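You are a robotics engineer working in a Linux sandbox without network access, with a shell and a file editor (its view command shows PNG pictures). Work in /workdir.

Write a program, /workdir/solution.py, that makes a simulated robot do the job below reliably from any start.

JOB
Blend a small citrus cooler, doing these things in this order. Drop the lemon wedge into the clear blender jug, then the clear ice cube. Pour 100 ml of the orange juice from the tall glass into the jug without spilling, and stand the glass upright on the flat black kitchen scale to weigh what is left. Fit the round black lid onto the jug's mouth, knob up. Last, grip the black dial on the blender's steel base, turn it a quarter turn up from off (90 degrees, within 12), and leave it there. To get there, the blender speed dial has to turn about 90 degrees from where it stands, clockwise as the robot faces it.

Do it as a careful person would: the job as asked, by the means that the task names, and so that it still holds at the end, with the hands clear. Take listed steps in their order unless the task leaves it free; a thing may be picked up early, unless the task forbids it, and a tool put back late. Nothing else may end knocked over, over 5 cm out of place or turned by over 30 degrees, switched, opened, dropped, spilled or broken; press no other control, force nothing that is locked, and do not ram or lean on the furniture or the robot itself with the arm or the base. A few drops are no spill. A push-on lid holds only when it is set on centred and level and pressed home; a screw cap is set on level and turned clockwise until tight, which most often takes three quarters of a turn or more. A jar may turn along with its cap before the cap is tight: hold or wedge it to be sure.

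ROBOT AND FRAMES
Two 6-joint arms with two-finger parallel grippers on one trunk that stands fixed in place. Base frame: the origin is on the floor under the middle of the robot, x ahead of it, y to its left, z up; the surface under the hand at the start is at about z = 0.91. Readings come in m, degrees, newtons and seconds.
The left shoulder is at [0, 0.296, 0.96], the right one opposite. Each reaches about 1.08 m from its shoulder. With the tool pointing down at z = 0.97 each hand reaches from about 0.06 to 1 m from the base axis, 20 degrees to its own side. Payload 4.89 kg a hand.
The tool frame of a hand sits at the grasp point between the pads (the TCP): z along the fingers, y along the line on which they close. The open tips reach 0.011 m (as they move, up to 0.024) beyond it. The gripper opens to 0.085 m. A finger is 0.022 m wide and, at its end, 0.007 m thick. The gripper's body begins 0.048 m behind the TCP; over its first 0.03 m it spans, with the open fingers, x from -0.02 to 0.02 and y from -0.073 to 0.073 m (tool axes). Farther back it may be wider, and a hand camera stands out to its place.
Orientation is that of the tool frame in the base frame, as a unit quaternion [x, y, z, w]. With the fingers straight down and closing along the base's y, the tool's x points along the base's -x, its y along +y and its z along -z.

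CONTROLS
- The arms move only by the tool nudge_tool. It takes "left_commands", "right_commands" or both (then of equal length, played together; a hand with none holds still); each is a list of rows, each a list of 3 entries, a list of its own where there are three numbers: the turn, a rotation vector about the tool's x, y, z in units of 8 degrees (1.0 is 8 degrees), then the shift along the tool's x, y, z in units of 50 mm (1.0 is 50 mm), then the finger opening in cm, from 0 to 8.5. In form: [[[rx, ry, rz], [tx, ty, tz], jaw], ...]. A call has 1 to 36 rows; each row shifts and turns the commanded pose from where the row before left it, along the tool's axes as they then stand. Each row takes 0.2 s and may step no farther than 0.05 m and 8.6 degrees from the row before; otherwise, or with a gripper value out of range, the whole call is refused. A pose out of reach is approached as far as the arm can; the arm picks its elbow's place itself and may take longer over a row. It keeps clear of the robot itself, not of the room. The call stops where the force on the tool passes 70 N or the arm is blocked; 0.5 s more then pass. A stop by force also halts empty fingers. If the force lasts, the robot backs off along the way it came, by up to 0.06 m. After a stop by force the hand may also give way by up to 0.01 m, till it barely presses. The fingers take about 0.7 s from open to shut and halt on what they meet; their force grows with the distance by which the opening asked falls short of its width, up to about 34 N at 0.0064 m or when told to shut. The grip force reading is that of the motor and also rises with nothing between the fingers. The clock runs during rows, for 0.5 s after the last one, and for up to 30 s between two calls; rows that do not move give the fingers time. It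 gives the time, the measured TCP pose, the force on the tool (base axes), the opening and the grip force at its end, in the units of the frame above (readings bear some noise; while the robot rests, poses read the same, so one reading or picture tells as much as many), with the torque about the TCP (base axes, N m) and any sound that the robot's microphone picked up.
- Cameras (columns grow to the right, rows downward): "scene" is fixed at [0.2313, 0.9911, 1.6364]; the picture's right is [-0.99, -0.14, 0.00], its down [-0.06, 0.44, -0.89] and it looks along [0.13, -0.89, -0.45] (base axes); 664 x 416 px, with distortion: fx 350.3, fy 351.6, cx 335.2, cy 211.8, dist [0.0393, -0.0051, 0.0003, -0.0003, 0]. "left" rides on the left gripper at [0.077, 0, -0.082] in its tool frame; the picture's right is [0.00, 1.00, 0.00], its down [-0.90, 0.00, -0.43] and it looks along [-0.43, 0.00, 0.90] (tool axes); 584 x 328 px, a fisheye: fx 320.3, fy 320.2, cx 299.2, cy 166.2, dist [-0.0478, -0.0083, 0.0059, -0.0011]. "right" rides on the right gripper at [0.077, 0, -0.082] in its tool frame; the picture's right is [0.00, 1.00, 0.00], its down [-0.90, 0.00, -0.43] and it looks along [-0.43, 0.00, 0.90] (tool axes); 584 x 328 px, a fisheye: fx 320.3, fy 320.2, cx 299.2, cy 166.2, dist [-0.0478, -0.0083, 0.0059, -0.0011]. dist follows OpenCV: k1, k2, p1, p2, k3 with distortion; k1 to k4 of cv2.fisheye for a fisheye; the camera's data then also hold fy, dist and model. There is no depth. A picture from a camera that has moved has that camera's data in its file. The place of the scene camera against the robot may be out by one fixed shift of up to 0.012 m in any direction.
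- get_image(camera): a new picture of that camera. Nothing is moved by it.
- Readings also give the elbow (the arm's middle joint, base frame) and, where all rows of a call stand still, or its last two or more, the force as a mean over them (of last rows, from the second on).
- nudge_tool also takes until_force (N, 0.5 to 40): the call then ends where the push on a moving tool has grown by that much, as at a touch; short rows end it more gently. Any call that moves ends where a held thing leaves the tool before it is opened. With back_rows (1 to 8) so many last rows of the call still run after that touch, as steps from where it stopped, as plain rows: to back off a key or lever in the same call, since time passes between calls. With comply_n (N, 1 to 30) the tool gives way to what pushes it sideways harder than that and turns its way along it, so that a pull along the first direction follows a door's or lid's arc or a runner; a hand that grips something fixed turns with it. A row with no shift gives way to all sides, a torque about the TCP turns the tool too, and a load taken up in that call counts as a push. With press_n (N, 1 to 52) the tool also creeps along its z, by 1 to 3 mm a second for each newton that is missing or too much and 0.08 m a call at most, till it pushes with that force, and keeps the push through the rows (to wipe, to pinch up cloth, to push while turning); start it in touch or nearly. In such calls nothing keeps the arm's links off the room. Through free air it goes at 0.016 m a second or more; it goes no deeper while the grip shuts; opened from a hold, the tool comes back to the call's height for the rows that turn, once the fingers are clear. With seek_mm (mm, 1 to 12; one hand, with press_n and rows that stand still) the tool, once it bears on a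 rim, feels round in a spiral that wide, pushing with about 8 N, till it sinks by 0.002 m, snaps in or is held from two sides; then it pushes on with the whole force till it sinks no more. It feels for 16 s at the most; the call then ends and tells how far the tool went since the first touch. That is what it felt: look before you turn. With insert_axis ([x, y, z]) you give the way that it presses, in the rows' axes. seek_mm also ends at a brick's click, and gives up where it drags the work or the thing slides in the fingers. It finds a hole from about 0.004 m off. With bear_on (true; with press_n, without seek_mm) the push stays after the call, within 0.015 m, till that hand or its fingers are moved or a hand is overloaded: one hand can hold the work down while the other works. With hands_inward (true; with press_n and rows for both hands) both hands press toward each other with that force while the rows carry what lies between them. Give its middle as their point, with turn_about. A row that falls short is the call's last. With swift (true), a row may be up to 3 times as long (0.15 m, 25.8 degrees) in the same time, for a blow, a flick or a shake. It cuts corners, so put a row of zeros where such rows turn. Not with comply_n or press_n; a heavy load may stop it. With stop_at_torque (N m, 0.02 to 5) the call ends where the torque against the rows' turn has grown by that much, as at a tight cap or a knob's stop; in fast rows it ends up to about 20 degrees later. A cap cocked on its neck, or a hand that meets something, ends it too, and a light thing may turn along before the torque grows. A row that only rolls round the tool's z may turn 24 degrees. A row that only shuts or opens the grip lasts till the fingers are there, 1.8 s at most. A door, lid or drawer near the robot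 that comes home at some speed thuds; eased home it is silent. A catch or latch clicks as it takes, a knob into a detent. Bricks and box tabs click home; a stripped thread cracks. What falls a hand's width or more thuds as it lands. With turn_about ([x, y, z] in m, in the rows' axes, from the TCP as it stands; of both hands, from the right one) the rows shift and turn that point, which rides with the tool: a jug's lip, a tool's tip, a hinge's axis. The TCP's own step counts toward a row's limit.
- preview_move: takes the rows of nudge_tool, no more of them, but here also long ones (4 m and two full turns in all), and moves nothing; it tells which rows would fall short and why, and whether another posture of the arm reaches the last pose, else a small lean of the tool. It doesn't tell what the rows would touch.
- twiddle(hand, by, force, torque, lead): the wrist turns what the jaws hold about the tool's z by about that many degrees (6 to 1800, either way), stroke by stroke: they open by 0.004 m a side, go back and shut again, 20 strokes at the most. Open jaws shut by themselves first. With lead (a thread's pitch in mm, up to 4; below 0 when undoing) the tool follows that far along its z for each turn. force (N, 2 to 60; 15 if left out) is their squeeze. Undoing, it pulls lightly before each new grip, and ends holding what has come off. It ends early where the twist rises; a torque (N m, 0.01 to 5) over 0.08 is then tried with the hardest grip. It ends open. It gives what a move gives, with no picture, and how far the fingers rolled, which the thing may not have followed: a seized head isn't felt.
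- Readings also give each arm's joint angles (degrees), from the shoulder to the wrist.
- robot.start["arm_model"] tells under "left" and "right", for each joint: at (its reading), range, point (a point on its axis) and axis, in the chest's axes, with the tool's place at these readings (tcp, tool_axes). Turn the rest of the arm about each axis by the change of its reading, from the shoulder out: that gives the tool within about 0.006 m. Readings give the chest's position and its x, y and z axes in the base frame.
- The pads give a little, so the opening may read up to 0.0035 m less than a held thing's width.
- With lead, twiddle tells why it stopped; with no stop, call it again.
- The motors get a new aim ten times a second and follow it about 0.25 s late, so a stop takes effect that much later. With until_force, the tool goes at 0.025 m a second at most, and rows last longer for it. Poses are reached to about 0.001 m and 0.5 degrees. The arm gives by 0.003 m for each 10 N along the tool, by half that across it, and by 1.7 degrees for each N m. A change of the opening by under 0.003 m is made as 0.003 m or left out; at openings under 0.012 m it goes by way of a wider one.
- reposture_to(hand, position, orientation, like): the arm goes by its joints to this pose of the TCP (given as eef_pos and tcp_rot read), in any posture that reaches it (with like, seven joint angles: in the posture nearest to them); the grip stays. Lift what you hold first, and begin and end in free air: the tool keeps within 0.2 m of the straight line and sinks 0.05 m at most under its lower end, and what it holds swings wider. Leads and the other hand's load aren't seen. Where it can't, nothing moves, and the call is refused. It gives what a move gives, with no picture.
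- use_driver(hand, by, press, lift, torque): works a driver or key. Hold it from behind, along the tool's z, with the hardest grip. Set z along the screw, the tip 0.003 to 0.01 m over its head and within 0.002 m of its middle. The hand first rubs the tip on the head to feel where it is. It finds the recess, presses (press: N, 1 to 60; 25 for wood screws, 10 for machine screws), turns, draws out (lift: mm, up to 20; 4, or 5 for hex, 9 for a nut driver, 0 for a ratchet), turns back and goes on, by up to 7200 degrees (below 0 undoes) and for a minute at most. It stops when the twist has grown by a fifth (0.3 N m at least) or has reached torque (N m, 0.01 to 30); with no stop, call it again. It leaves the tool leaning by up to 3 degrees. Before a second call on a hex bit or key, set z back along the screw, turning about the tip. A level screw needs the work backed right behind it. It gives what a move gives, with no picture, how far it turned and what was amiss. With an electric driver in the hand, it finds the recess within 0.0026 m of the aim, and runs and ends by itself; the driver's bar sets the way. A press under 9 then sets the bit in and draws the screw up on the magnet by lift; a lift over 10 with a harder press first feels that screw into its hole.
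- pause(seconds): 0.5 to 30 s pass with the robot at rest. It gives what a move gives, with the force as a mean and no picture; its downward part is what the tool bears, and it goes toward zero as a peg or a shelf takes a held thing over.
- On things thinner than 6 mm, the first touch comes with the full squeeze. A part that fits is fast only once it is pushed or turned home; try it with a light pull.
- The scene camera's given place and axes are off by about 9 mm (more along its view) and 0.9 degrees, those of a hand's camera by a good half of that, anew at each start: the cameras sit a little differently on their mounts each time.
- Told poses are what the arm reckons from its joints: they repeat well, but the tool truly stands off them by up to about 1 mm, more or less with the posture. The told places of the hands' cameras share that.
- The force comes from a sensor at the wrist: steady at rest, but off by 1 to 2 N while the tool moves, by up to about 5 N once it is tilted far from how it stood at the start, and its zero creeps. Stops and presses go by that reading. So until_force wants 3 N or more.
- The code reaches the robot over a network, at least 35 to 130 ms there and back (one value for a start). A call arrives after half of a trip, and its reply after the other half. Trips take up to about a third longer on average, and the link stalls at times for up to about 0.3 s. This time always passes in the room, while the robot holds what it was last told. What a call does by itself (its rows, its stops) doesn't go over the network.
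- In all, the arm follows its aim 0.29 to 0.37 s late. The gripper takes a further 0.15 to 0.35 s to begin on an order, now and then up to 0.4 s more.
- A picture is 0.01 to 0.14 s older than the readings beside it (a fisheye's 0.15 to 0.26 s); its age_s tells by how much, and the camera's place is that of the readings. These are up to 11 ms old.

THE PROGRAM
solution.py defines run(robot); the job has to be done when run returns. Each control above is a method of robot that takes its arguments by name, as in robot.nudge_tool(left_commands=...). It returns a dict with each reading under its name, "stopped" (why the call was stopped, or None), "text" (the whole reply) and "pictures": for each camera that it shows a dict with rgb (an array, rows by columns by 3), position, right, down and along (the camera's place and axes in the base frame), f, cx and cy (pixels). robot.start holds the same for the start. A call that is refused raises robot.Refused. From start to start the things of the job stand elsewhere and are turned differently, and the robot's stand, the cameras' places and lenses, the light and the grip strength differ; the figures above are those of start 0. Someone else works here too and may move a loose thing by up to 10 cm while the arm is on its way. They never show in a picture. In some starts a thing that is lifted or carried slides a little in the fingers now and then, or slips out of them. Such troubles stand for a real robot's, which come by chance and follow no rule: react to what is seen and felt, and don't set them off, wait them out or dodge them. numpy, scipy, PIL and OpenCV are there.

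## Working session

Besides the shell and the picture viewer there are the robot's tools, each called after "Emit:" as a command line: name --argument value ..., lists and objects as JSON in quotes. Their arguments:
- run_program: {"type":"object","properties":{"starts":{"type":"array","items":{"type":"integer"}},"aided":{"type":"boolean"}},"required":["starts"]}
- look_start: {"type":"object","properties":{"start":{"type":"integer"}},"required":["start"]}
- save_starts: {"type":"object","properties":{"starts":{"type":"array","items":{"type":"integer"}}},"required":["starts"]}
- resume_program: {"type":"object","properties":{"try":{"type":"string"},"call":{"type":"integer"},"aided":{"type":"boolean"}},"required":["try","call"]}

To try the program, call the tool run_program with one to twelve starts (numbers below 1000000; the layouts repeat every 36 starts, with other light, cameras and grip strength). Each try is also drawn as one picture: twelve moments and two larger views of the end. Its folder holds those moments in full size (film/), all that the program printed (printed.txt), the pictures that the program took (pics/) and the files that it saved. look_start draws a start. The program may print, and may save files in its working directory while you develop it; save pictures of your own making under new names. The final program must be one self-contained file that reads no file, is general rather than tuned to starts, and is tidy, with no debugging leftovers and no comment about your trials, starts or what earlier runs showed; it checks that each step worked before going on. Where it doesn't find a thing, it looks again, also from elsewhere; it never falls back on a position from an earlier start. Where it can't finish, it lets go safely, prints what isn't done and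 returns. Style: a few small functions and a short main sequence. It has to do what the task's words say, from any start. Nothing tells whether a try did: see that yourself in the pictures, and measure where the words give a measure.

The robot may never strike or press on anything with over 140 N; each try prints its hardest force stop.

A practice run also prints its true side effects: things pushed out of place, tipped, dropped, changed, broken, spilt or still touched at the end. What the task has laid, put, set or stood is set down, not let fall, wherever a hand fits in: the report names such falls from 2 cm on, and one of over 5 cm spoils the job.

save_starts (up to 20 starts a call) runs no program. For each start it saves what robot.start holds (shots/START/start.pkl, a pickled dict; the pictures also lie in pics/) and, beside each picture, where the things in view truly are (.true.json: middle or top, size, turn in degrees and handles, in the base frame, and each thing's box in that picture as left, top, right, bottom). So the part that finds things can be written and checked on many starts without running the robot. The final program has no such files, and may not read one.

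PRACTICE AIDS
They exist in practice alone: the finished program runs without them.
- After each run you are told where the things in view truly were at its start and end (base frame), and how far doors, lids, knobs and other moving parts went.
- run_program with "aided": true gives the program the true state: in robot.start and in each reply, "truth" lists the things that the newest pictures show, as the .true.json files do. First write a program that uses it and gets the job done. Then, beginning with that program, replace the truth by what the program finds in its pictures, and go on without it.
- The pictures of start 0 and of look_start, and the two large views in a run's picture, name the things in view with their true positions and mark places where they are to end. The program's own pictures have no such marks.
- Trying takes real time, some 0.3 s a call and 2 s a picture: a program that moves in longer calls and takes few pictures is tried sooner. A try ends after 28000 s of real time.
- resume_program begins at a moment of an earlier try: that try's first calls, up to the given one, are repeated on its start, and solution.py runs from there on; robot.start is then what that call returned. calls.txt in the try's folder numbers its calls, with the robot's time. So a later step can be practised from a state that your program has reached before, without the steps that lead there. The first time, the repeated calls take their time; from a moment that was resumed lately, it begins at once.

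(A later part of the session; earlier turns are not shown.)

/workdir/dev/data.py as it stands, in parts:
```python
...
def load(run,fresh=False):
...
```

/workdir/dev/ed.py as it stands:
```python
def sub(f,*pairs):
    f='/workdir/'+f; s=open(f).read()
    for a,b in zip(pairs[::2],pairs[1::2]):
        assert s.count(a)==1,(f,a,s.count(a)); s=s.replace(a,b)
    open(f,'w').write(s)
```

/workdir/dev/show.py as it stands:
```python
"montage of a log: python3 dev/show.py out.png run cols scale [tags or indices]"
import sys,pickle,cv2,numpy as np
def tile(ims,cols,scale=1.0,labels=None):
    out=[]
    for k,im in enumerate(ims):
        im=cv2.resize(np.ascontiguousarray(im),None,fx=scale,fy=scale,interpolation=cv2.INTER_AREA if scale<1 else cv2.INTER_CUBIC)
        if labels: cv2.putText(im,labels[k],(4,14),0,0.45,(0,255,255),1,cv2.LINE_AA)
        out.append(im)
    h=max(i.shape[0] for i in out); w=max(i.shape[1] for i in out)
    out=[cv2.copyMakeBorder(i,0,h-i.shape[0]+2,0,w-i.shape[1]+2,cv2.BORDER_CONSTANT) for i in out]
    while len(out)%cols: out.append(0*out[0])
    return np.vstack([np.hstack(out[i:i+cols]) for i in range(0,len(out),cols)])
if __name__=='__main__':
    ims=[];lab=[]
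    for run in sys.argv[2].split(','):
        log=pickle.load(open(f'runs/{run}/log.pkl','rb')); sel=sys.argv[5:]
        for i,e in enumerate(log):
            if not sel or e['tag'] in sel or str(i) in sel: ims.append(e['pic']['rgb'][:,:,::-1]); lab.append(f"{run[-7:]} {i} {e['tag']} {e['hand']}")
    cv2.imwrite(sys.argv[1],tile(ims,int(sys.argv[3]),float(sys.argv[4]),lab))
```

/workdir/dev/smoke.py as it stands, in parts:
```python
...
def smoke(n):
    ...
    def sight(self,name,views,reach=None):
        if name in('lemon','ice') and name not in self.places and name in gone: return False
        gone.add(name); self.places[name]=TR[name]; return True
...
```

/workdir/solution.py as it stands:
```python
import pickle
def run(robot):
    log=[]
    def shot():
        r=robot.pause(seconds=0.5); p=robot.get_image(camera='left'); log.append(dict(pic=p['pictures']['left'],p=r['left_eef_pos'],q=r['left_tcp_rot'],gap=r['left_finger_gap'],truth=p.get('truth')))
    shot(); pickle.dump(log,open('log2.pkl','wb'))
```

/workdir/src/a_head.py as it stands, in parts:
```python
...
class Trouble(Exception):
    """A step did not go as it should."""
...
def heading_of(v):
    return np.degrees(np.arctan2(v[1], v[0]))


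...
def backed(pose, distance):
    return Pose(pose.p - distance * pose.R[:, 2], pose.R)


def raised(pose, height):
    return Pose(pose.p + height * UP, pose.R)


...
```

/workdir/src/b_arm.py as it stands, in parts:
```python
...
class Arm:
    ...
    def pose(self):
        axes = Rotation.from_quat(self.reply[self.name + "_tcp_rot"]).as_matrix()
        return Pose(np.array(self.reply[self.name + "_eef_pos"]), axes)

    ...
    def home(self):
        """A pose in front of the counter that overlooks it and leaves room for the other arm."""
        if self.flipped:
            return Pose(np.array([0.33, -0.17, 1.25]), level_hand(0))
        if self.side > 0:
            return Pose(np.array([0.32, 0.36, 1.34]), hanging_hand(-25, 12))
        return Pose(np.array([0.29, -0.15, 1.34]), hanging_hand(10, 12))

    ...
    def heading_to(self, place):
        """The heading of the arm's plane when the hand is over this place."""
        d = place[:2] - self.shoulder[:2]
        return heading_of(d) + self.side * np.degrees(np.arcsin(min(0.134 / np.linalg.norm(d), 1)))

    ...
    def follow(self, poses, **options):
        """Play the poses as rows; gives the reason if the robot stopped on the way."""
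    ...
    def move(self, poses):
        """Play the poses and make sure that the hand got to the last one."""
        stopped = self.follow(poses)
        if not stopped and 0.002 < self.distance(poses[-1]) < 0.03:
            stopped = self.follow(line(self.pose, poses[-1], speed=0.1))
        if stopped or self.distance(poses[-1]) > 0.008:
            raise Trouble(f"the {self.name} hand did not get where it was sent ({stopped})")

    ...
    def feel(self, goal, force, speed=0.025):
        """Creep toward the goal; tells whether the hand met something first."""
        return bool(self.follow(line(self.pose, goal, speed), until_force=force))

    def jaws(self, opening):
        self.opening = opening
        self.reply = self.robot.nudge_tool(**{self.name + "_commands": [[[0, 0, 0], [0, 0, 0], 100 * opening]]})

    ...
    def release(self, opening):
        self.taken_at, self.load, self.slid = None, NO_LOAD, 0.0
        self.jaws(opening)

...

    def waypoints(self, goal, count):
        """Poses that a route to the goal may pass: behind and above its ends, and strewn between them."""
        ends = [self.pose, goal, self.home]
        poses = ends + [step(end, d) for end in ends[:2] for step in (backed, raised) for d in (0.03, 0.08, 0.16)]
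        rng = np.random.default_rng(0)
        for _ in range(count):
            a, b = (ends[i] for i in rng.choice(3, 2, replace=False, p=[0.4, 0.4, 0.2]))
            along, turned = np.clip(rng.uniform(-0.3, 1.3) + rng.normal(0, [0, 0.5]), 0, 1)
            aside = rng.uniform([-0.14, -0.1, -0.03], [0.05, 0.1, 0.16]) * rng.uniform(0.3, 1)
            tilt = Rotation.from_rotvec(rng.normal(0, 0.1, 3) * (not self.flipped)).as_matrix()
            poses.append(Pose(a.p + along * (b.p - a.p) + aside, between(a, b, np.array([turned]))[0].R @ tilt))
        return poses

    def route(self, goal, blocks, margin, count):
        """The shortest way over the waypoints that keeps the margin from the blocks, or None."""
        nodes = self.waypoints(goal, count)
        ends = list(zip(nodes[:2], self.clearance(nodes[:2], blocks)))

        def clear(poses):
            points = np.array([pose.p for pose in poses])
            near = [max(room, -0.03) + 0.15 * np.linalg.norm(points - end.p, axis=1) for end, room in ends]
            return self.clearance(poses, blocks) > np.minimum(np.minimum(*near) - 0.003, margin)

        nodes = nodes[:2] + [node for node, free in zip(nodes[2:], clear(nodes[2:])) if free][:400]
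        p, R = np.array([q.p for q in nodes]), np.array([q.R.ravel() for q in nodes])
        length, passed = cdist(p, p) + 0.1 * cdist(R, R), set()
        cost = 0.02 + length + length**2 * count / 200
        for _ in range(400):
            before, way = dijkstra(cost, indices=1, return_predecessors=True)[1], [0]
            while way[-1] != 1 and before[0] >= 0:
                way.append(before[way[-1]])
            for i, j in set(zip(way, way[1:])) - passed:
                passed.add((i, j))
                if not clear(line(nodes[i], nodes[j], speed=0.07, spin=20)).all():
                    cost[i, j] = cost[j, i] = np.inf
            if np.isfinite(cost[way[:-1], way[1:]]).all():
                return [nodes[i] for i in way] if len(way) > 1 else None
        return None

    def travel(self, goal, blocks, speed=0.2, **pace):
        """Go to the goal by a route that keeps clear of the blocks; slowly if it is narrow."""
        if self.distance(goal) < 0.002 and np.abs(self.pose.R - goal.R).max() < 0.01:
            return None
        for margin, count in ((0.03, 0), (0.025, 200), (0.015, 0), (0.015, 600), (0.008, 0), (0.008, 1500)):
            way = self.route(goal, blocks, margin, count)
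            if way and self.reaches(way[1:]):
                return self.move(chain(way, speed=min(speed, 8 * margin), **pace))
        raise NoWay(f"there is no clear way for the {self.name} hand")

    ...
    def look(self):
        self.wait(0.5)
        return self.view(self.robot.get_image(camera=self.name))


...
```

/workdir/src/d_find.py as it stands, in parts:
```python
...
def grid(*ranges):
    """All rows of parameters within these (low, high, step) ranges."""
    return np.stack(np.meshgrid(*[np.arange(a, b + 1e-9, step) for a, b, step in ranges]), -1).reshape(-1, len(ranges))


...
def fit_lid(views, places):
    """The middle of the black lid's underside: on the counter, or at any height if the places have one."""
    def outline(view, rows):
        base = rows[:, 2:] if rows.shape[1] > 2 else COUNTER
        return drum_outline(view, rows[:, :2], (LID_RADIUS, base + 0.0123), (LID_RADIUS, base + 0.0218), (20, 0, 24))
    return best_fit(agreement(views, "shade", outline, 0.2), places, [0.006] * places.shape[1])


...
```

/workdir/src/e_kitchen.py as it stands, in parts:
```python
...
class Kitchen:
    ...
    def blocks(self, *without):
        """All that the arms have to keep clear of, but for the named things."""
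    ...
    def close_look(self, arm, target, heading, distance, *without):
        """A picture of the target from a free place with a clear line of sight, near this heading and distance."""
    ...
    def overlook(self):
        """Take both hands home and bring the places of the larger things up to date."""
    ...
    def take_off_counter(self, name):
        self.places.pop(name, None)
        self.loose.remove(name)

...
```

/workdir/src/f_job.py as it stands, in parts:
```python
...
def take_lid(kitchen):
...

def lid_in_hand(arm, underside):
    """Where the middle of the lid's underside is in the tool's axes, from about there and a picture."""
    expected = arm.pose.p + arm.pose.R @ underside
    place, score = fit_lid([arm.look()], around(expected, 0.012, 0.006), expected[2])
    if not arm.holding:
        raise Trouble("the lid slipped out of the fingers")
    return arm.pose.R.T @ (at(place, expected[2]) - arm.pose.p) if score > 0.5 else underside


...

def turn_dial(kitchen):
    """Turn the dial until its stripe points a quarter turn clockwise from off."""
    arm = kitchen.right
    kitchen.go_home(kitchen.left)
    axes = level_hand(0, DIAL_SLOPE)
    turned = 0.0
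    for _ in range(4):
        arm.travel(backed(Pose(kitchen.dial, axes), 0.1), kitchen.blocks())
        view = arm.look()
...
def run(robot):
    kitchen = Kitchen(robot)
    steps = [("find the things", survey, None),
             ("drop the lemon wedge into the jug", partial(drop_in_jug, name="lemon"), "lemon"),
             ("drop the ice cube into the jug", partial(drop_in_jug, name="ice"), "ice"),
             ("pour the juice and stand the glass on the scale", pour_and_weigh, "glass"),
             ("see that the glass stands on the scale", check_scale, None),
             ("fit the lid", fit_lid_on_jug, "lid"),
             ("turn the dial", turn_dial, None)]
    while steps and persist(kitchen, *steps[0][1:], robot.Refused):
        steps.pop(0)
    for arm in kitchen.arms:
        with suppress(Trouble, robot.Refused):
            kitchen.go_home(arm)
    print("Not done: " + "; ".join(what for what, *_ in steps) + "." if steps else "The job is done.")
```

```bash
cd /workdir/dev; cat data.py | head -50; time python3 w6.py
```

```text
import sys,glob,pickle,os,types,numpy as np
sys.path[:0]=['/workdir/dev']
from show import tile
src=''.join(open(f).read() for f in sorted(glob.glob('/workdir/src/*.py')))
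exec(compile(src,'src','exec'))
np.set_printoptions(precision=4,suppress=True,linewidth=200)
RUNS=sorted(f.split('/')[-2] for f in glob.glob('/workdir/runs/00[89]*/log.pkl'))
def pose_of(e): return Pose(np.array(e['p']),Rotation.from_quat(e['q']).as_matrix())
def load(run,fresh=False):
    log=pickle.load(open(f'/workdir/runs/{run}/log.pkl','rb')); cache=f'/workdir/dev/cache_{run}.pkl'
    if fresh or not os.path.exists(cache):
        pickle.dump({e['hand']:camera_mount(View(e['pic'],pose_of(e),e['gap'],np.zeros(6))) for e in log[:2]},open(cache,'wb'))
    M=pickle.load(open(cache,'rb')); out=[]
    for i,e in enumerate(log):
        v=View(e['pic'],pose_of(e),e['gap'],M[e['hand']]); v.tag,v.hand,v.T,v.i,v.run,v.raw,v.gap,v.mount,v.pic=e['tag'],e['hand'],e['truth'],i,run,e['pic']['rgb'],e['gap'],M[e['hand']],e['pic']
        v.B=np.r_[np.array(log[-1]['truth']['blender speed dial']['pivot'][:2])+[0.081,0],0]; out.append(v)
    return out
def draw(v,outlines,scale=1,img=None,color=(0,255,0)):
    im=cv2.resize((v.raw[:,:,::-1] if img is None else img).astype(np.uint8),None,fx=scale,fy=scale,interpolation=cv2.INTER_CUBIC)
    for o in outlines:
        s,n=v.edges(o)
        for a,b in zip(s.reshape(-1,2),n.reshape(-1,2)): cv2.line(im,tuple(np.int32(((a+.5)*scale-.5)*16)),tuple(np.int32(((a+.5+b*2)*scale-.5)*16)),color,1,cv2.LINE_AA,4)
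    return im
def things(T,B,skip=()):
    B=B[:2]
    b=[block(B,0.087,1.06),block(B,0.07,1.268),block(B+[-0.095,0],0.018,1.013,bottom=0.975),
       block(B+[0,-0.08],0.012,1.25,(0,0.03),1.115),block(B+[0.118,0.418],0.09,1.13),block(B+[0.118,0.31],0.025,1.11),block(B+[0.02,0.36],0.02,0.96),
       block(B+[-0.15,0.515],0.045,0.99,(0,0.015)),block(B+[-0.022,-0.32],0,0.93,(0.11,0.085))]
    b.append(block(T['tall glass']['centre'],0.033,1.06))
    b+=[block(T['blender lid']['centre'],0.074,0.935),block(T['blender lid']['centre'],0.026,0.95)]
    if 'lemon' not in skip and T['lemon wedge']['centre'][2]<1: b.append(block(T['lemon wedge']['centre'],0.036,0.93))
    return b
def lemon_truth(t):
    c=np.array(t['corners']); i,j=np.unravel_index(np.linalg.norm(c[:,None]-c,axis=-1).argmax(),(len(c),len(c)))
    return np.r_[t['centre'][:2],heading_of(c[i]-c[j])]
def shot(n):
    import json
    st=pickle.load(open(f'/workdir/shots/{n}/start.pkl','rb')); T={}; V=[]
    for c in ['scene','left','right']:
        for t in json.load(open(f'/workdir/shots/{n}/pics/000_{c}.true.json'))['things']: T.setdefault(t['name'],t)
    for h in('left','right'):
        v=View(st['pictures'][h],Pose(np.array(st[h+'_eef_pos']),Rotation.from_quat(st[h+'_tcp_rot']).as_matrix()),st[h+'_finger_gap'],np.zeros(6))
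        v.mount=camera_mount(v); v.remount(v.mount); v.raw=st['pictures'][h]['rgb']; V.append(v)
    return V,T,np.array(T['blender speed dial']['pivot'][:2])+[0.081,0]
SHOTS=sorted(map(int,os.listdir('/workdir/shots')))
031_start446 [-0.5 -0.5  0.5] 0.8 [0.0124 0.0006 0.0466] 0
031_start447 [-0.5 -0.2  0. ] 0.84 [0.0118 0.0002 0.0465] 0
031_start448 [ 0.3  0.  -0.2] 0.84 [ 0.0127 -0.0006  0.0467] 0
031_start449 [-1.   0.  -0.5] 0.8 [0.011  0.0001 0.0463] 0
031_start450 [ 0.3 -0.3  0.3] 0.83 [ 0.0126 -0.0003  0.0468] 0
031_start453 [ 0.5 -0.3 -0.3] 0.72 [ 0.0121 -0.0001  0.0463] 0
031_start454 [-1.  -0.5 -1. ] 0.75 [0.0122 0.0005 0.046 ] 0
032_start452 [ 1.5  0.5 -1. ] 0.74 [ 0.0134 -0.0005  0.0467] 0
032_start455 [-0.2  0.  -0.3] 0.82 [ 0.0116 -0.0002  0.0466] 0
032_start457 [0.  0.5 0.2] 0.79 [ 0.0116 -0.0006  0.047 ] 0
032_start457 [-0.2  0.5 -0. ] 0.83 [ 0.0122 -0.0005  0.0491] 0
032_start458 [ 0.  -0.5  0.2] 0.77 [0.0131 0.0002 0.0465] 0
032_start460 [-0.8 -1.  -0.8] 0.79 [0.0112 0.0008 0.0464] 0
032_start461 [-0.7 -0.3  0.2] 0.74 [0.0109 0.0004 0.0465] 0
032_start462 [ 0.  -0.7  0.3] 0.83 [0.013  0.0006 0.0459] 0
032_start464 [-0.5 -0.5 -1.5] 0.69 [0.0122 0.0002 0.046 ] 0
032_start466 [ 0.2  0.  -1. ] 0.87 [ 0.0117 -0.0002  0.0459] 0
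032_start467 [0.3 0.5 0.5] 0.77 [ 0.0112 -0.0007  0.0477] 0
033_start457 [ 0.5  0.  -2.3] 0.67 [0.0136 0.0003 0.0534] 0
034_start460 [ 0.   0.5 -0.3] 0.63 [0.0119 0.0004 0.0461] 0
real	0m14.250s
user	0m13.867s
sys	0m0.571s
```

```bash
cd /workdir/dev; cat > e1.py <<'EOF'
from ed import sub
s=open('/workdir/src/f_job.py').read()
a=s.index('def lid_in_hand('); b=s.index('def turn_dial(')
new='''def lid_in_hand(arm, expected):
    """Where the middle of the lid's underside is in the tool's axes, from a picture and about where it is."""
    place, score = fit_lid([arm.look()], expected + grid(*[(-0.008, 0.008, 0.002)] * 3))
    if not arm.holding:
        raise Trouble("the lid slipped out of the fingers")
    return arm.pose.R.T @ ((place if score > 0.5 else expected) - arm.pose.p)


def lid_is_home(arm, seat, mouth):
    """Tell by the hand's height or else, as the lid may have slid in the fingers, by a picture."""
    if arm.holding and arm.pose.p[2] < seat.p[2] + 0.003:
        return True
    place, score = fit_lid([arm.look()], mouth + grid(*[(-0.012, 0.012, 0.002)] * 2, (-0.002, 0.016, 0.002)))
    return score > 0.5 and place[2] < mouth[2] + 0.004


def fit_lid_on_jug(kitchen):
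    arm = kitchen.left
    kitchen.overlook()
    kitchen.sight("blender", [kitchen.close_look(arm, kitchen.dial, -10, 0.22, "blender")], 0.012)
    take_lid(kitchen)
    underside = lid_in_hand(arm, at(kitchen.places["lid"], COUNTER) + arm.pose.p - arm.taken_at.p)
    turn = arm.heading_to(kitchen.blender) - heading_of(arm.pose.R[:, 2])
    axes = Rotation.from_euler("z", turn, degrees=True).as_matrix() @ arm.taken_at.R
    mouth, down = at(kitchen.blender, JUG_TOP - LID_PLUG), (axes.T @ -UP).tolist()
    seat = Pose(mouth - axes @ underside, axes)
    arm.travel(raised(seat, 0.045), kitchen.blocks("lid"), speed=0.15)
    if not arm.feel(raised(seat, -0.01), 8, speed=0.015):
        raise Trouble("the lid did not meet the jug")
    if not arm.holding:  # it slipped the last bit of the way: the shut fingers press on its knob
        arm.feel(raised(seat, -0.01), 8, speed=0.015)
    elif not lid_is_home(arm, seat, mouth):
        arm.follow([arm.pose] * 3, press_n=15, seek_mm=6, insert_axis=down)
    arm.follow([arm.pose] * 8, press_n=25, insert_axis=down)
    if not lid_is_home(arm, seat, mouth):
        arm.go(raised(seat, 0.045), speed=0.05)
        raise Trouble("the lid does not go home")
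    arm.release(0.075)
    kitchen.take_off_counter("lid")
    kitchen.places["fitted lid"] = kitchen.blender
    arm.go(backed(arm.pose, 0.06), speed=0.1)


'''
open('/workdir/src/f_job.py','w').write(s[:a]+new+s[b:])
sub('src/d_find.py','places, [0.006] * places.shape[1])','places, (0.002,) * 3 if places.shape[1] > 2 else (0.006,) * 2)')
EOF
python3 e1.py; cat mock.py; cat > w7.py <<'EOF'
"carry routes on the mock: how far in front of the counter's edge a load gets, and for how long it is carried"
import sys
argv=sys.argv; sys.argv=[]
exec(open('smoke.py').read())
travel=Arm.travel; move=Arm.move
def t(s,goal,blocks,**k):
    if s.load is NO_LOAD: return travel(s,goal,blocks,**k)
    got=[]; Arm.move=lambda s,p:(got.append([s.pose]+p),move(s,p))[1]
    try: travel(s,goal,blocks,**k)
    finally: Arm.move=move
    if got:
        P=np.array([q.p for q in got[0]]); edge=s.robot.T['blender speed dial']['pivot'][0]+0.081+EDGE
        print('|%s%d %.1fs in%.0f back%.0f'%(s.name[0],len(s.load),len(P)/5,1000*(P[:,0].min()-edge),1000*(min(P[0,0],P[-1,0])-P[:,0].min())),end=' ')
Arm.travel=t
for n in argv[1:]: smoke(int(n))
EOF
sed -i 's/g\[.fit_lid.\]=lambda v,pl,b=0:/g["fit_lid"]=lambda v,pl:/' smoke.py; nproc; time (seq 0 35 | xargs -P 4 -n 9 python3 w7.py | tr '\n' ' ' | sed 's/start/\nstart/g' | sed 's/About.*done.//' | sort -k2 -n)
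```

```text
"kinematic stand-in for the robot: checks limits with the real arm model, no pictures"
import sys,pickle,numpy as np; sys.path.insert(0,'/workdir/dev')
from scipy.spatial.transform import Rotation as Rot
from kin import fk,ik,AM
from tab2 import truth
class Refused(Exception): pass
class Mock:
    Refused=Refused
    def __init__(s,n,check=True):
        s.start=pickle.load(open(f'/workdir/shots/{n}/start.pkl','rb')); s.T=truth(n); s.start['truth']=list(s.T.values()); s.st={k:v for k,v in s.start.items() if k!='pictures'}; s.st['text']=''; s.st['stopped']=None; s.check=check; s.warn=set(); s.hold={}
    def nudge_tool(s,**k):
        s.st=dict(s.st)
        for h in('left','right'):
            rows=k.get(h+'_commands')
            if not rows: continue
            assert len(rows)<=36
            p=np.array(s.st[h+'_eef_pos']);R=Rot.from_quat(s.st[h+'_tcp_rot']).as_matrix(); q=np.array(s.st[h+'_joint angles'],float)
            for r,t,j in rows:
                assert np.linalg.norm(r)*8<=8.6 and np.linalg.norm(t)<=1 and 0<=j<=8.5+1e-9,(r,t,j)
                p=p+R@np.array(t)*.05; R=R@Rot.from_rotvec(np.radians(np.array(r)*8)).as_matrix()
                s.st['t']+=0.2 if 'until_force' not in k else max(0.2,np.linalg.norm(t)*2)
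                if s.check:
                    q0=q.copy(); q0[3]=max(q0[3],8); q,e=ik(h,p,R,q0); rg=np.array(AM[h]['range'])
                    if e>0.02 or np.any(q<rg[:,0]-.5) or np.any(q>rg[:,1]+.5): print('  LIMIT',h,p.round(3),q.round(),round(e,3))
            s.st[h+'_eef_pos']=p.tolist(); s.st[h+'_tcp_rot']=Rot.from_matrix(R).as_quat().tolist(); s.st[h+'_joint angles']=q.tolist()
            if j>0: s.hold[h]=None
            elif not s.hold.get(h): s.hold[h]=0.03 if p[2]<0.948 else 0.0515 if p[2]<0.97 else 0.0336 if abs(p[1]-s.T['blender speed dial']['centre'][1])<0.01 else 0.0624
            s.st[h+'_finger_gap']=s.hold[h] or j/100
        s.st['t']+=0.6
        return s.st
    def reposture_to(s,hand,position,orientation,like):
        s.st=dict(s.st); q,e=ik(hand,np.array(position),Rot.from_quat(orientation).as_matrix(),like); s.st['t']+=5
        s.st.update({hand+'_eef_pos':position,hand+'_tcp_rot':orientation,hand+'_joint angles':q.tolist()}); return s.st
    def preview_move(s,**k):
        assert all(len(v)<=36 for v in k.values()); return dict(text='')
    def get_image(s,camera): return dict(text='',pictures={camera:s.start['pictures'][camera]})
    def pause(s,seconds): s.st['t']+=seconds; return s.st
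2

start 0 |r1 3.6s in-13 back82 |r1 3.8s in-13 back98 |r8 5.0s in111 back76 |r8 4.8s in29 back0 |r8 3.4s in29 back0     sim 176 cpu 14 
start 1 |r1 3.8s in-63 back74 |l1 4.4s in-33 back115 |r8 5.0s in56 back0 |r8 4.8s in29 back0 |r8 3.4s in29 back0     sim 178 cpu 14 
start 2 |r1 3.4s in35 back0 |l1 4.4s in-33 back81 |r8 4.8s in107 back0 |r8 4.8s in29 back0 |r8 3.4s in29 back0     sim 177 cpu 14 
start 3 |r1 4.2s in-113 back213 |l1 5.0s in-83 back184 |r8 5.0s in111 back76 |r8 4.8s in29 back0 |r8 3.4s in29 back0     sim 178 cpu 16 
start 4 |r1 2.8s in59 back0 |l1 4.8s in-83 back172 |r8 4.8s in111 back10 |r8 4.8s in29 back0 |r8 3.4s in29 back0     sim 178 cpu 15 
start 5 |r1 4.2s in-13 back78 |l1 4.6s in17 back65 |r8 5.0s in111 back76 |r8 4.8s in29 back0 |r8 3.4s in29 back0     sim 179 cpu 14 
start 6 |r1 4.6s in-63 back152 |l1 4.6s in-33 back181 |r8 6.4s in-23 back246 |r8 4.8s in29 back0 |r8 3.4s in29 back0     sim 183 cpu 14 
start 7 |l1 5.0s in-33 back65 |l1 5.0s in-33 back122 |r8 5.0s in50 back0 |r8 4.8s in29 back0 |r8 3.4s in29 back0     sim 179 cpu 15 
start 8 |r1 3.8s in-13 back50 |l1 4.2s in17 back187 |r8 5.0s in111 back46 |r8 4.8s in29 back0 |r8 3.4s in29 back0     sim 175 cpu 15 
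start 9 |r1 4.2s in-63 back297 |l1 4.6s in-33 back104 |r8 4.8s in105 back0 |r8 4.8s in29 back0 |r8 3.4s in29 back0     sim 177 cpu 14 
start 10 |l1 4.8s in-83 back154 |l1 4.8s in-83 back105 |r8 5.0s in44 back0 |r8 4.8s in29 back0 |r8 3.4s in29 back0     sim 180 cpu 14 
start 11 |l1 4.8s in-33 back100 |l1 4.4s in-33 back279 |r8 7.0s in-23 back247 |r8 4.8s in29 back0 |r8 3.4s in29 back0     sim 181 cpu 14 
start 12 |r1 3.8s in-13 back56 |l1 4.4s in17 back50 |r8 5.0s in111 back58 |r8 4.8s in29 back0 |r8 3.4s in29 back0     sim 176 cpu 14 
start 13 |r1 5.8s in176 back71 |l1 4.0s in17 back230 |r8 5.0s in111 back76 |r8 4.8s in29 back0 |r8 3.4s in29 back0     sim 178 cpu 31 
start 14 |r1 3.2s in56 back0 |l1 4.6s in-83 back186 |r8 5.0s in111 back68 |r8 4.8s in29 back0 |r8 3.4s in29 back0     sim 177 cpu 15 
start 15 |l1 4.6s in-33 back78 |l1 5.0s in-33 back122 |r8 4.8s in103 back0 |r8 4.8s in29 back0 |r8 3.4s in29 back0     sim 179 cpu 15 
start 16 |r1 4.0s in-63 back112 |l1 4.6s in-33 back108 |r8 5.0s in111 back76 |r8 4.8s in29 back0 |r8 3.4s in29 back0     sim 178 cpu 14 
start 17 |r1 3.8s in-13 back84 |l1 4.4s in17 back20 |r8 5.0s in111 back76 |r8 4.8s in29 back0 |r8 3.4s in29 back0     sim 177 cpu 7 
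start 18 |r1 4.0s in-63 back175 |l1 4.8s in-33 back56 |r8 5.0s in111 back76 |r8 4.8s in29 back0 |r8 3.4s in29 back0     sim 180 cpu 14 
start 19 |r1 4.2s in-63 back146 |l1 4.8s in-33 back280 |r8 6.6s in-23 back239 |r8 4.8s in29 back0 |r8 3.4s in29 back0     sim 181 cpu 13 
start 20 |r1 4.4s in-63 back148 |l1 4.0s in86 back0 |r8 5.0s in111 back76 |r8 4.8s in29 back0 |r8 3.4s in29 back0     sim 179 cpu 14 
start 21 |l1 5.2s in-83 back129 |l1 4.8s in-83 back160 |r8 7.6s in-73 back297 |r8 4.8s in29 back0 |r8 3.4s in29 back0     sim 186 cpu 15 
start 22 |r1 3.8s in-63 back162 |l1 4.4s in-33 back76 |r8 6.4s in-23 back231 |r8 4.8s in29 back0 |r8 3.4s in29 back0     sim 178 cpu 15 
start 23 |r1 4.4s in-113 back198 |r1 4.4s in-113 back214 |r8 7.0s in-73 back278 |r8 4.8s in29 back0 |r8 3.4s in29 back0     sim 183 cpu 15 
start 24 |r1 3.8s in-13 back92 |l1 3.6s in47 back0 |r8 5.0s in111 back76 |r8 4.8s in29 back0 |r8 3.4s in29 back0     sim 177 cpu 15 
start 25 |l1 5.0s in-33 back63 |l1 4.6s in-33 back54 |r8 5.0s in111 back92 |r8 4.8s in29 back0 |r8 3.4s in29 back0     sim 180 cpu 15 
start 26 |l1 5.0s in-83 back171 |r1 4.6s in-113 back177 |r8 5.0s in111 back78 |r8 4.8s in29 back0 |r8 3.4s in29 back0     sim 182 cpu 15 
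start 27 |r1 3.4s in-1 back33 |r1 3.0s in127 back6 |r8 4.8s in103 back0 |r8 4.8s in29 back0 |r8 3.4s in29 back0     sim 176 cpu 15 
start 28 |r1 4.0s in-63 back102 |r1 3.2s in41 back0 |r8 5.0s in111 back76 |r8 4.8s in29 back0 |r8 3.4s in29 back0     sim 177 cpu 13 
start 29 |r1 3.4s in54 back0 |r1 4.2s in-63 back148 |r8 5.0s in111 back76 |r8 4.8s in29 back0 |r8 3.4s in29 back0     sim 177 cpu 14 
start 30 |r1 4.4s in-63 back112 |r1 3.2s in28 back0 |r8 6.4s in-23 back136 |r8 4.8s in29 back0 |r8 3.4s in29 back0     sim 181 cpu 15 
start 31 |r1 5.0s in-113 back129 |l1 5.0s in-83 back87 |r8 4.8s in96 back0 |r8 4.8s in29 back0 |r8 3.4s in29 back0     sim 182 cpu 15 
start 32 |l1 4.8s in-33 back99 |l1 4.2s in-33 back139 |r8 6.6s in-23 back247 |r8 4.8s in29 back0 |r8 3.4s in29 back0     sim 181 cpu 15 
start 33 |l1 4.6s in17 back55 |l1 4.8s in17 back40 |r8 5.0s in55 back0 |r8 4.8s in29 back0 |r8 3.4s in29 back0     sim 178 cpu 15 
start 34 |l1 4.6s in17 back19 |r1 4.0s in-13 back114 |r8 6.2s in27 back193 |r8 4.8s in29 back0 |r8 3.4s in29 back0     sim 179 cpu 15 
start 35 |r1 3.6s in-13 back74 |r1 3.6s in-13 back53 |r8 5.8s in27 back189 |r8 4.8s in29 back0 |r8 3.4s in29 back0     sim 176 cpu 15 
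real	2m18.230s
user	4m11.651s
sys	0m11.521s
```

```bash
cd /workdir/dev; cat > e2.py <<'EOF'
from ed import sub
sub('src/b_arm.py','''    def waypoints(self, goal, count):
        """Poses that a route to the goal may pass: behind and above its ends, and strewn between them."""
        ends = [self.pose, goal, self.home]
        poses = ends + [step(end, d) for end in ends[:2] for step in (backed, raised) for d in (0.03, 0.08, 0.16)]
        rng = np.random.default_rng(0)
''','''    def waypoints(self, goal, count, roundabout):
        """Poses that a route may pass: behind and above its ends, strewn between them and, if roundabout, at home."""
        low, high = sorted((self.pose, goal), key=lambda end: end.p[2])
        ends = [self.pose, goal, self.home if roundabout else Pose(at(low.p, high.p[2]), high.R)]
        poses = ends + [step(end, d) for end in ends[:2] for step in (backed, raised) for d in (0.03, 0.08, 0.16)]
        rng = np.random.default_rng(0)
''','''            aside = rng.uniform([-0.14, -0.1, -0.03], [0.05, 0.1, 0.16]) * rng.uniform(0.3, 1)
''','''            aside = rng.uniform([-0.14 if roundabout else -0.04, -0.1, -0.03], [0.05, 0.1, 0.16]) * rng.uniform(0.3, 1)
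''','''    def route(self, goal, blocks, margin, count):
        """The shortest way over the waypoints that keeps the margin from the blocks, or None."""
        nodes = self.waypoints(goal, count)
''','''    def route(self, nodes, blocks, margin):
        """The shortest way from the first node to the second that keeps the margin from the blocks, or None."""
''','''length**2 * count / 200''','''length**2 * len(nodes) / 150''',
'''        """Go to the goal by a route that keeps clear of the blocks; slowly if it is narrow."""
''','''        """Go to the goal clear of the blocks: slowly where it is narrow, and with a load over the counter if it can."""
''','''        for margin, count in ((0.03, 0), (0.025, 200), (0.015, 0), (0.015, 600), (0.008, 0), (0.008, 1500)):
            way = self.route(goal, blocks, margin, count)
''','''        searches = [(0.03, 0), (0.025, 200), (0.015, 0), (0.015, 600), (0.008, 0), (0.008, 1500)]
        for roundabout, (margin, count) in [*product([False], searches[:4] * self.holding), *product([True], searches)]:
            way = self.route(self.waypoints(goal, count, roundabout), blocks, margin)
''')
EOF
python3 e2.py;  time (seq 0 35 | xargs -P 2 -n 18 python3 w7.py | tr '\n' ' ' | sed 's/start/\nstart/g' | sed 's/About[^|]*glass.//; s/The job is done.//' | sort -k2 -n)
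```

```text
start 0 |r1 3.4s in69 back0 |r1 3.0s in85 back0 |r8 5.0s in111 back76 |r8 4.8s in29 back0 |r8 3.4s in29 back0  |l12 5.2s in123 back0     sim 175 cpu 7 
start 1 |r1 3.4s in11 back0 |l1 3.6s in82 back0 |r8 5.0s in56 back0 |r8 4.8s in29 back0 |r8 3.4s in29 back0  |l12 5.6s in73 back0     sim 177 cpu 7 
start 2 |r1 3.4s in35 back0 |l1 3.8s in48 back0 |r8 4.8s in107 back0 |r8 4.8s in29 back0 |r8 3.4s in29 back0  |l12 4.2s in65 back0     sim 175 cpu 7 
start 3 |r1 2.8s in100 back0 |l1 2.8s in101 back0 |r8 5.0s in111 back76 |r8 4.8s in29 back0 |r8 3.4s in29 back0  |l12 3.8s in106 back0     sim 174 cpu 7 
start 4 |r1 3.4s in59 back0 |l1 2.8s in89 back0 |r8 4.8s in111 back10 |r8 4.8s in29 back0 |r8 3.4s in29 back0  |l12 4.8s in117 back0     sim 176 cpu 7 
start 5 |r1 3.2s in65 back0 |l1 3.0s in82 back0 |r8 5.0s in111 back76 |r8 4.8s in29 back0 |r8 3.4s in29 back0  |l12 4.6s in151 back0     sim 176 cpu 7 
start 6 |r1 3.4s in89 back0 |l1 3.6s in148 back0 |r8 5.0s in111 back112 |r8 4.8s in29 back0 |r8 3.4s in29 back0  |l12 4.2s in120 back7     sim 177 cpu 8 
start 7 |l1 3.2s in32 back0 |l1 3.0s in89 back0 |r8 5.0s in50 back0 |r8 4.8s in29 back0 |r8 3.4s in29 back0  |l12 4.4s in147 back0     sim 174 cpu 6 
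start 8 |r1 3.2s in37 back0 |l1 3.0s in204 back0 |r8 5.0s in111 back46 |r8 4.8s in29 back0 |r8 3.4s in29 back0  |l12 4.6s in80 back0     sim 172 cpu 6 
start 9 |r1 3.0s in207 back27 |l1 3.4s in71 back0 |r8 4.8s in105 back0 |r8 4.8s in29 back0 |r8 3.4s in29 back0  |l12 5.2s in118 back0     sim 174 cpu 6 
start 10 |l1 3.0s in71 back0 |l1 3.2s in22 back0 |r8 5.0s in44 back0 |r8 4.8s in29 back0 |r8 3.4s in29 back0  |l12 4.8s in79 back0     sim 175 cpu 6 
start 11 |l1 3.4s in67 back0 |l1 3.0s in246 back0 |r8 5.0s in111 back113 |r8 4.8s in29 back0 |r8 3.4s in29 back0  |l12 4.2s in120 back7     sim 175 cpu 8 
start 12 |r1 3.4s in43 back0 |l1 3.0s in67 back0 |r8 5.0s in111 back58 |r8 4.8s in29 back0 |r8 3.4s in29 back0  |l12 5.0s in130 back0     sim 174 cpu 6 
start 13 |r1 5.2s in141 back106 |l1 3.0s in247 back0 |r8 5.0s in111 back76 |r8 4.8s in29 back0 |r8 3.4s in29 back0  |l12 4.8s in70 back0     sim 176 cpu 17 
start 14 |r1 3.2s in56 back0 |l1 3.0s in103 back0 |r8 5.0s in111 back68 |r8 4.8s in29 back0 |r8 3.4s in29 back0  |l12 5.0s in112 back0     sim 175 cpu 6 
start 15 |l1 3.2s in45 back0 |l1 3.2s in68 back21 |r8 4.8s in103 back0 |r8 4.8s in29 back0 |r8 3.4s in29 back0  |l12 4.4s in186 back7     sim 174 cpu 7 
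start 16 |r1 4.0s in49 back0 |l1 3.0s in75 back0 |r8 5.0s in111 back76 |r8 4.8s in29 back0 |r8 3.4s in29 back0  |l12 4.6s in74 back0     sim 175 cpu 6 
start 17 |r1 3.4s in71 back0 |l1 3.2s in37 back0 |r8 5.0s in111 back76 |r8 4.8s in29 back0 |r8 3.4s in29 back0  |l12 4.6s in143 back0     sim 174 cpu 7 
start 18 |r1 3.0s in112 back0 |l1 3.2s in23 back0 |r8 5.0s in111 back76 |r8 4.8s in29 back0 |r8 3.4s in29 back0  |l12 4.8s in105 back0     sim 176 cpu 7 
start 19 |r1 3.0s in83 back0 |l1 3.6s in247 back0 |r8 5.0s in111 back105 |r8 4.8s in29 back0 |r8 3.4s in29 back0  |l12 4.8s in132 back0     sim 176 cpu 9 
start 20 |r1 3.2s in85 back0 |l1 4.4s in86 back0 |r8 5.0s in111 back76 |r8 4.8s in29 back0 |r8 3.4s in29 back0  |l12 4.2s in120 back7     sim 177 cpu 6 
start 21 |l1 3.4s in46 back0 |l1 3.0s in77 back0 |r8 5.0s in111 back113 |r8 4.8s in29 back0 |r8 3.4s in29 back0  |l12 4.6s in135 back0     sim 178 cpu 8 
start 22 |r1 3.2s in99 back0 |l1 3.6s in43 back0 |r8 5.0s in111 back97 |r8 4.8s in29 back0 |r8 3.4s in29 back0  |l12 4.2s in154 back0     sim 173 cpu 8 
start 23 |r1 3.0s in85 back0 |r1 3.2s in101 back0 |r8 5.0s in111 back94 |r8 4.8s in29 back0 |r8 3.4s in29 back0  |l12 4.4s in113 back0     sim 176 cpu 8 
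start 24 |r1 3.8s in79 back0 |l1 3.6s in47 back0 |r8 5.0s in111 back76 |r8 4.8s in29 back0 |r8 3.4s in29 back0  |l12 4.4s in167 back0     sim 176 cpu 6 
start 25 |l1 3.2s in30 back0 |l1 3.2s in21 back0 |r8 5.0s in111 back92 |r8 4.8s in29 back0 |r8 3.4s in29 back0  |l12 4.8s in151 back0     sim 175 cpu 6 
start 26 |l1 3.2s in88 back0 |r1 3.4s in64 back0 |r8 5.0s in111 back78 |r8 4.8s in29 back0 |r8 3.4s in29 back0  |l12 4.4s in151 back0     sim 178 cpu 6 
start 27 |r1 3.2s in32 back0 |r1 3.0s in112 back21 |r8 4.8s in103 back0 |r8 4.8s in29 back0 |r8 3.4s in29 back0  |l12 4.8s in105 back0     sim 175 cpu 7 
start 28 |r1 3.8s in39 back0 |r1 3.2s in41 back0 |r8 5.0s in111 back76 |r8 4.8s in29 back0 |r8 3.4s in29 back0  |l12 5.2s in48 back39     sim 177 cpu 6 
start 29 |r1 3.4s in54 back0 |r1 3.0s in85 back0 |r8 5.0s in111 back76 |r8 4.8s in29 back0 |r8 3.4s in29 back0  |l12 5.0s in97 back0     sim 175 cpu 6 
start 30 |r1 3.8s in49 back0 |r1 3.2s in28 back0 |r8 4.8s in99 back14 |r8 4.8s in29 back0 |r8 3.4s in29 back0  |l12 4.2s in156 back0     sim 177 cpu 7 
start 31 |r1 5.6s in16 back0 |l1 3.2s in-9 back13 |r8 4.8s in96 back0 |r8 4.8s in29 back0 |r8 3.4s in29 back0  |l12 5.0s in148 back0     sim 179 cpu 7 
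start 32 |l1 3.0s in66 back0 |l1 3.6s in106 back0 |r8 5.0s in111 back113 |r8 4.8s in29 back0 |r8 3.4s in29 back0  |l12 4.2s in205 back19     sim 175 cpu 8 
start 33 |l1 3.0s in72 back0 |l1 3.0s in57 back0 |r8 5.0s in55 back0 |r8 4.8s in29 back0 |r8 3.4s in29 back0  |l12 4.8s in90 back0     sim 174 cpu 7 
start 34 |l1 3.2s in36 back0 |r1 2.8s in101 back0 |r8 5.0s in111 back109 |r8 4.8s in29 back0 |r8 3.4s in29 back0  |l12 4.6s in151 back0     sim 174 cpu 8 
start 35 |r1 3.0s in61 back0 |r1 3.2s in40 back0 |r8 5.0s in111 back105 |r8 4.8s in29 back0 |r8 3.4s in29 back0  |l12 5.0s in94 back0     sim 174 cpu 9 
real	2m11.880s
user	4m5.826s
sys	0m11.331s
```

```bash
cd /workdir/dev; cat > e3.py <<'EOF'
from ed import sub
s=open('/workdir/src/f_job.py').read()
a=s.index('def fit_lid_on_jug('); b=s.index('def turn_dial(')
new='''def press_lid_home(arm, seat, mouth):
    down = (seat.R.T @ -UP).tolist()
    if not arm.feel(raised(seat, -0.01), 8, speed=0.015):
        raise Trouble("the lid did not meet the jug")
    if not arm.holding:  # it has slipped the last bit of the way: the shut fingers press on its knob
        arm.feel(raised(seat, -0.01), 8, speed=0.015)
    elif not lid_is_home(arm, seat, mouth):
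        arm.follow([arm.pose] * 3, press_n=15, seek_mm=6, insert_axis=down)
    arm.follow([arm.pose] * 8, press_n=25, insert_axis=down)
    if not lid_is_home(arm, seat, mouth):
        arm.go(raised(seat, 0.045), speed=0.05)
        raise Trouble("the lid does not go home")


def fit_lid_on_jug(kitchen):
    arm = kitchen.left
    kitchen.overlook()
    kitchen.sight("blender", [kitchen.close_look(arm, kitchen.dial, -10, 0.22, "blender")], 0.012)
    take_lid(kitchen)
    underside = lid_in_hand(arm, at(kitchen.places["lid"], COUNTER) + arm.pose.p - arm.taken_at.p)
    turn = arm.heading_to(kitchen.blender) - heading_of(arm.pose.R[:, 2])
    axes = Rotation.from_euler("z", turn, degrees=True).as_matrix() @ arm.taken_at.R
    mouth = at(kitchen.blender, JUG_TOP - LID_PLUG)
    seat = Pose(mouth - axes @ underside, axes)
    arm.travel(raised(seat, 0.045), kitchen.blocks("lid"), speed=0.15)
    press_lid_home(arm, seat, mouth)
    arm.release(0.075)
    kitchen.take_off_counter("lid")
    kitchen.places["fitted lid"] = kitchen.blender
    arm.go(backed(arm.pose, 0.06), speed=0.1)


'''
open('/workdir/src/f_job.py','w').write(s[:a]+new+s[b:])
EOF
python3 e3.py
python3 - <<'EOF'
import pickle
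for r in ('032_start457','032_start460'):
    print(pickle.load(open(f'/workdir/dev/cache_{r}.pkl','rb'))['left'].tolist())
EOF
cat > r8.py <<'EOF'

def job(robot):
    robot.start['arm_model']=robot.start.get('arm_model') or MODEL
    arm=Arm(robot,'left'); arm.mounts=[np.array(MOUNT)]*5; arm.opening=0; arm.taken_at=arm.pose
    seat=raised(arm.pose,-0.045); mouth=at(B,JUG_TOP-LID_PLUG)
    if MODE=='drop':
        arm.jaws(0.07); arm.jaws(0)
    if MODE=='off':
        seat=Pose(seat.p+[0.003,0.004,0],seat.R); arm.go(raised(seat,0.045))
    try: press_lid_home(arm,seat,mouth); print('home')
    except Trouble as t: print(t)
    arm.release(0.075); arm.go(backed(arm.pose,0.06),speed=0.1); arm.look()
EOF
sed -n 170,180p /workdir/runs/032_start460/calls.txt
```

```text
[-0.003960337590815075, -0.0016716944877069478, 0.001734957915016437, -0.003775690927314313, 0.003556972957680621, -0.0018046166724294923]
[0.001834116840422186, 0.0003527741093621283, 0.004733714009775958, 0.000492129455360296, -0.00018584383590349742, -0.001177242384623161]
170 189.7 s preview_move
171 191.4 s nudge_tool
172 192.4 s pause
173 192.5 s get_image
174 192.7 s preview_move
175 192.8 s preview_move
176 198.3 s nudge_tool
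177 198.3 s preview_move
178 202.7 s nudge_tool
179 202.7 s preview_move
180 205.0 s nudge_tool
```

```bash
cd /workdir; cat > dev/mk8.py <<'EOF'
import sys,pickle,glob,numpy as np
run,mode=sys.argv[1:]
st=pickle.load(open('/workdir/shots/0/start.pkl','rb'))
log=pickle.load(open(f'/workdir/runs/{run}/log.pkl','rb'))
B=(np.array(log[-1]['truth']['blender speed dial']['pivot'][:2])+[0.081,0]).tolist()
M=pickle.load(open(f'/workdir/dev/cache_{run}.pkl','rb'))['left'].tolist()
model={h:{k:np.array(v).tolist() for k,v in m.items()} for h,m in st['arm_model'].items() if h in('left','right')}
s=''.join(open(f).read() for f in sorted(glob.glob('/workdir/src/*.py')))+open('/workdir/dev/h1.py').read()+open('/workdir/dev/r8.py').read()
s+=f'\nB={B}\nMOUNT={M}\nMODEL={model}\nMODE={mode!r}\n'
open('/workdir/solution.py','w').write(s)
EOF
python3 dev/mk8.py 032_start457 plain; python3 -c "import ast;ast.parse(open('solution.py').read())"
```

```text
(no output)
```

Emit:
resume_program --try "032_start457" --call 215 --aided true

```text
start 457: the program ran to its end; ended at 256 s after 15 calls; force stops 0; side effects: none; picture: runs/035_start457/film.png
truly, at the start (base frame, m): lemon wedge middle [0.383, -0.003, 0.918]; blender jug middle [0.6, 0.045, 1.163], turned -90.0 degrees; ice cube middle [0.374, 0.118, 0.922], turned 126.0 degrees; tall glass middle [0.556, -0.108, 0.985], turned 127.0 degrees; kitchen scale pan top [0.596, -0.25, 0.928], turned -90.0 degrees; blender lid middle [0.504, 0.334, 0.929], turned -91.0 degrees; blender speed dial middle [0.507, 0.07, 0.995], turned to 0.0 degrees (shut 0.0, open 120.0); kitchen scale tare button middle [0.492, -0.305, 0.929], slid to -0.0 (shut 0.0, open 0.002); kitchen scale middle [0.578,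 -0.25, 0.919], turned -90.0 degrees
truly, at the end (base frame, m): lemon wedge middle [0.574, 0.056, 1.099]; blender jug middle [0.6, 0.045, 1.163], turned -90.0 degrees; ice cube middle [0.608, 0.104, 1.099], turned 165.0 degrees; tall glass middle [0.598, -0.253, 1.003], turned 103.0 degrees; kitchen scale pan top [0.596, -0.25, 0.928], turned -90.0 degrees; blender lid middle [0.599, 0.07, 1.272], turned -95.0 degrees; blender speed dial middle [0.507, 0.07, 0.995], turned to 0.0 degrees (shut 0.0, open 120.0); kitchen scale tare button middle [0.492, -0.305, 0.929], slid to -0.0 (shut 0.0, open 0.002); blender middle [0.6, 0.07, 0.985], turned -90.0 degrees; kitchen scale middle [0.578, -0.25, 0.919], turned -90.0 degrees
truly, parts that move: blender speed dial turns from 0 (shut) to 120 (open) degrees: 0 at the start, 0 to 0 on the way, 0 at the end; kitchen scale tare button slides from 0 (shut) to 2 (open) mm: -0 at the start, -0 to -0 on the way, -0 at the end; kettle switch turns from 0 (shut) to 14 (open) degrees: 0 at the start, 0 to 0 on the way, 0 at the end; top sink unit drawer slides from 0 (shut) to 475 (open) mm: 0 at the start, 0 to 0 on the way, 0 at the end; kettle lid turns from 0 (shut) to 82 (open) degrees: -0 at the start, -0 to -0 on the way, -0 at the end; second sink unit drawer slides from 0 (shut) to 475 (open) mm: 0 at the start, 0 to 0 on the way, 0 at the end
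home
```

```bash
cd /workdir; cat runs/035_start457/dev.txt | cut -c1-200; python3 dev/mk8.py 032_start460 drop
```

```text
2 245  > left {'until_force': 8} [0.5979, 0.0706, 1.3077] 0.0504 [0.1, -0.9, 0.1] ["stopped in row 16 (left hand): the force on the tool changed by as much as was asked; the commanded pose now lies on
4 246 pic 0 left 
4 246    fit_lid 1 [0.5998 0.0705 1.2503] 0.66 err [0.8 0.5]
6 249  > left {'press_n': 25} [0.5973, 0.071, 1.307] 0.0504 [3.5, -2.1, 24.2] []
8 250 pic 1 left 
8 250    fit_lid 1 [0.5992 0.071  1.252 ] 0.67 err [0.2 1. ]
8 250 PRINT home
9 252  > left {} [0.5973, 0.071, 1.307] 0.0757 [0.1, -0.9, -0.1] []
13 255  > left {} [0.5818, 0.0764, 1.3645] 0.0757 [-0.2, -1.2, -0.8] []
15 256 pic 2 left 
15 256 end
```

Emit:
resume_program --try "032_start460" --call 176 --aided true

```text
start 460: the program ran to its end; ended at 215 s after 17 calls; force stops 0; side effects: none; picture: runs/036_start460/film.png
truly, at the start (base frame, m): lemon wedge middle [0.392, -0.209, 0.918]; blender jug middle [0.6, 0.045, 1.163], turned -90.0 degrees; ice cube middle [0.394, -0.086, 0.922], turned 142.0 degrees; tall glass middle [0.54, -0.1, 0.985], turned -90.0 degrees; kitchen scale pan top [0.596, -0.25, 0.928], turned -90.0 degrees; blender lid middle [0.44, 0.422, 0.929], turned -168.0 degrees; blender speed dial middle [0.507, 0.07, 0.995], turned to 0.0 degrees (shut 0.0, open 120.0)
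truly, at the end (base frame, m): lemon wedge middle [0.619, 0.046, 1.1]; blender jug middle [0.6, 0.045, 1.163], turned -90.0 degrees; ice cube middle [0.621, 0.097, 1.099], turned 143.0 degrees; tall glass middle [0.6, -0.251, 1.003], turned -116.0 degrees; kitchen scale pan top [0.596, -0.25, 0.928], turned -90.0 degrees; blender lid middle [0.6, 0.074, 1.272], turned -167.0 degrees; blender speed dial middle [0.507, 0.07, 0.995], turned to 0.0 degrees (shut 0.0, open 120.0); kitchen scale tare button middle [0.492, -0.305, 0.929], slid to -0.0 (shut 0.0, open 0.002); blender middle [0.6, 0.07, 0.985], turned -90.0 degrees; kitchen scale middle [0.578, -0.25, 0.919], turned -90.0 degrees
truly, parts that move: blender speed dial turns from 0 (shut) to 120 (open) degrees: 0 at the start, 0 to 0 on the way, 0 at the end; kitchen scale tare button slides from 0 (shut) to 2 (open) mm: -0 at the start, -0 to -0 on the way, -0 at the end; bottle cooler door turns from 0 (shut) to 112 (open) degrees: 0 at the start, 0 to 0 on the way, 0 at the end; kettle switch turns from 0 (shut) to 14 (open) degrees: 0 at the start, 0 to 0 on the way, 0 at the end; top sink unit drawer slides from 0 (shut) to 475 (open) mm: 0 at the start, 0 to 0 on the way, 0 at the end; kettle lid turns from 0 (shut) to 82 (open) degrees: -0 at the start, -0 to -0 on the way, -0 at the end; second sink unit drawer slides from 0 (shut) to 475 (open) mm: 0 at the start, 0 to 0 on the way, 0 at the end
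home
```

```bash
cd /workdir; cat runs/036_start460/dev.txt | cut -c1-200; python3 dev/mk8.py 032_start460 off
```

```text
1 200  > left {} [0.5986, 0.0709, 1.346] 0.07 [0.3, 0.0, 0.8] []
2 201  > left {} [0.5986, 0.0709, 1.3459] 0.0 [0.4, 0.2, 0.7] []
4 205  > left {'until_force': 8} [0.5984, 0.0707, 1.3173] 0.0 [0.2, 0.8, 1.4] ["stopped in row 13 (left hand): the force on the tool changed by as much as was asked; the commanded pose now lies on the
6 206  > left {'until_force': 8} [0.5981, 0.0707, 1.3173] 0.0 [-0.1, 0.1, 1.6] ["stopped in row 3 (left hand): the force on the tool changed by as much as was asked; the commanded pose now lies on the
8 208  > left {'press_n': 25} [0.5974, 0.0709, 1.317] 0.0 [2.6, -1.5, 25.4] []
10 209 pic 0 left 
10 209    fit_lid 1 [0.5985 0.0715 1.2518] 0.6 err [0.5 0.5]
10 209 PRINT home
11 212  > left {} [0.598, 0.0714, 1.3171] 0.0755 [0.4, 0.3, 0.6] []
15 214  > left {} [0.5828, 0.0775, 1.3753] 0.0755 [0.1, 0.2, 0.3] []
17 215 pic 1 left 
17 215 end
```

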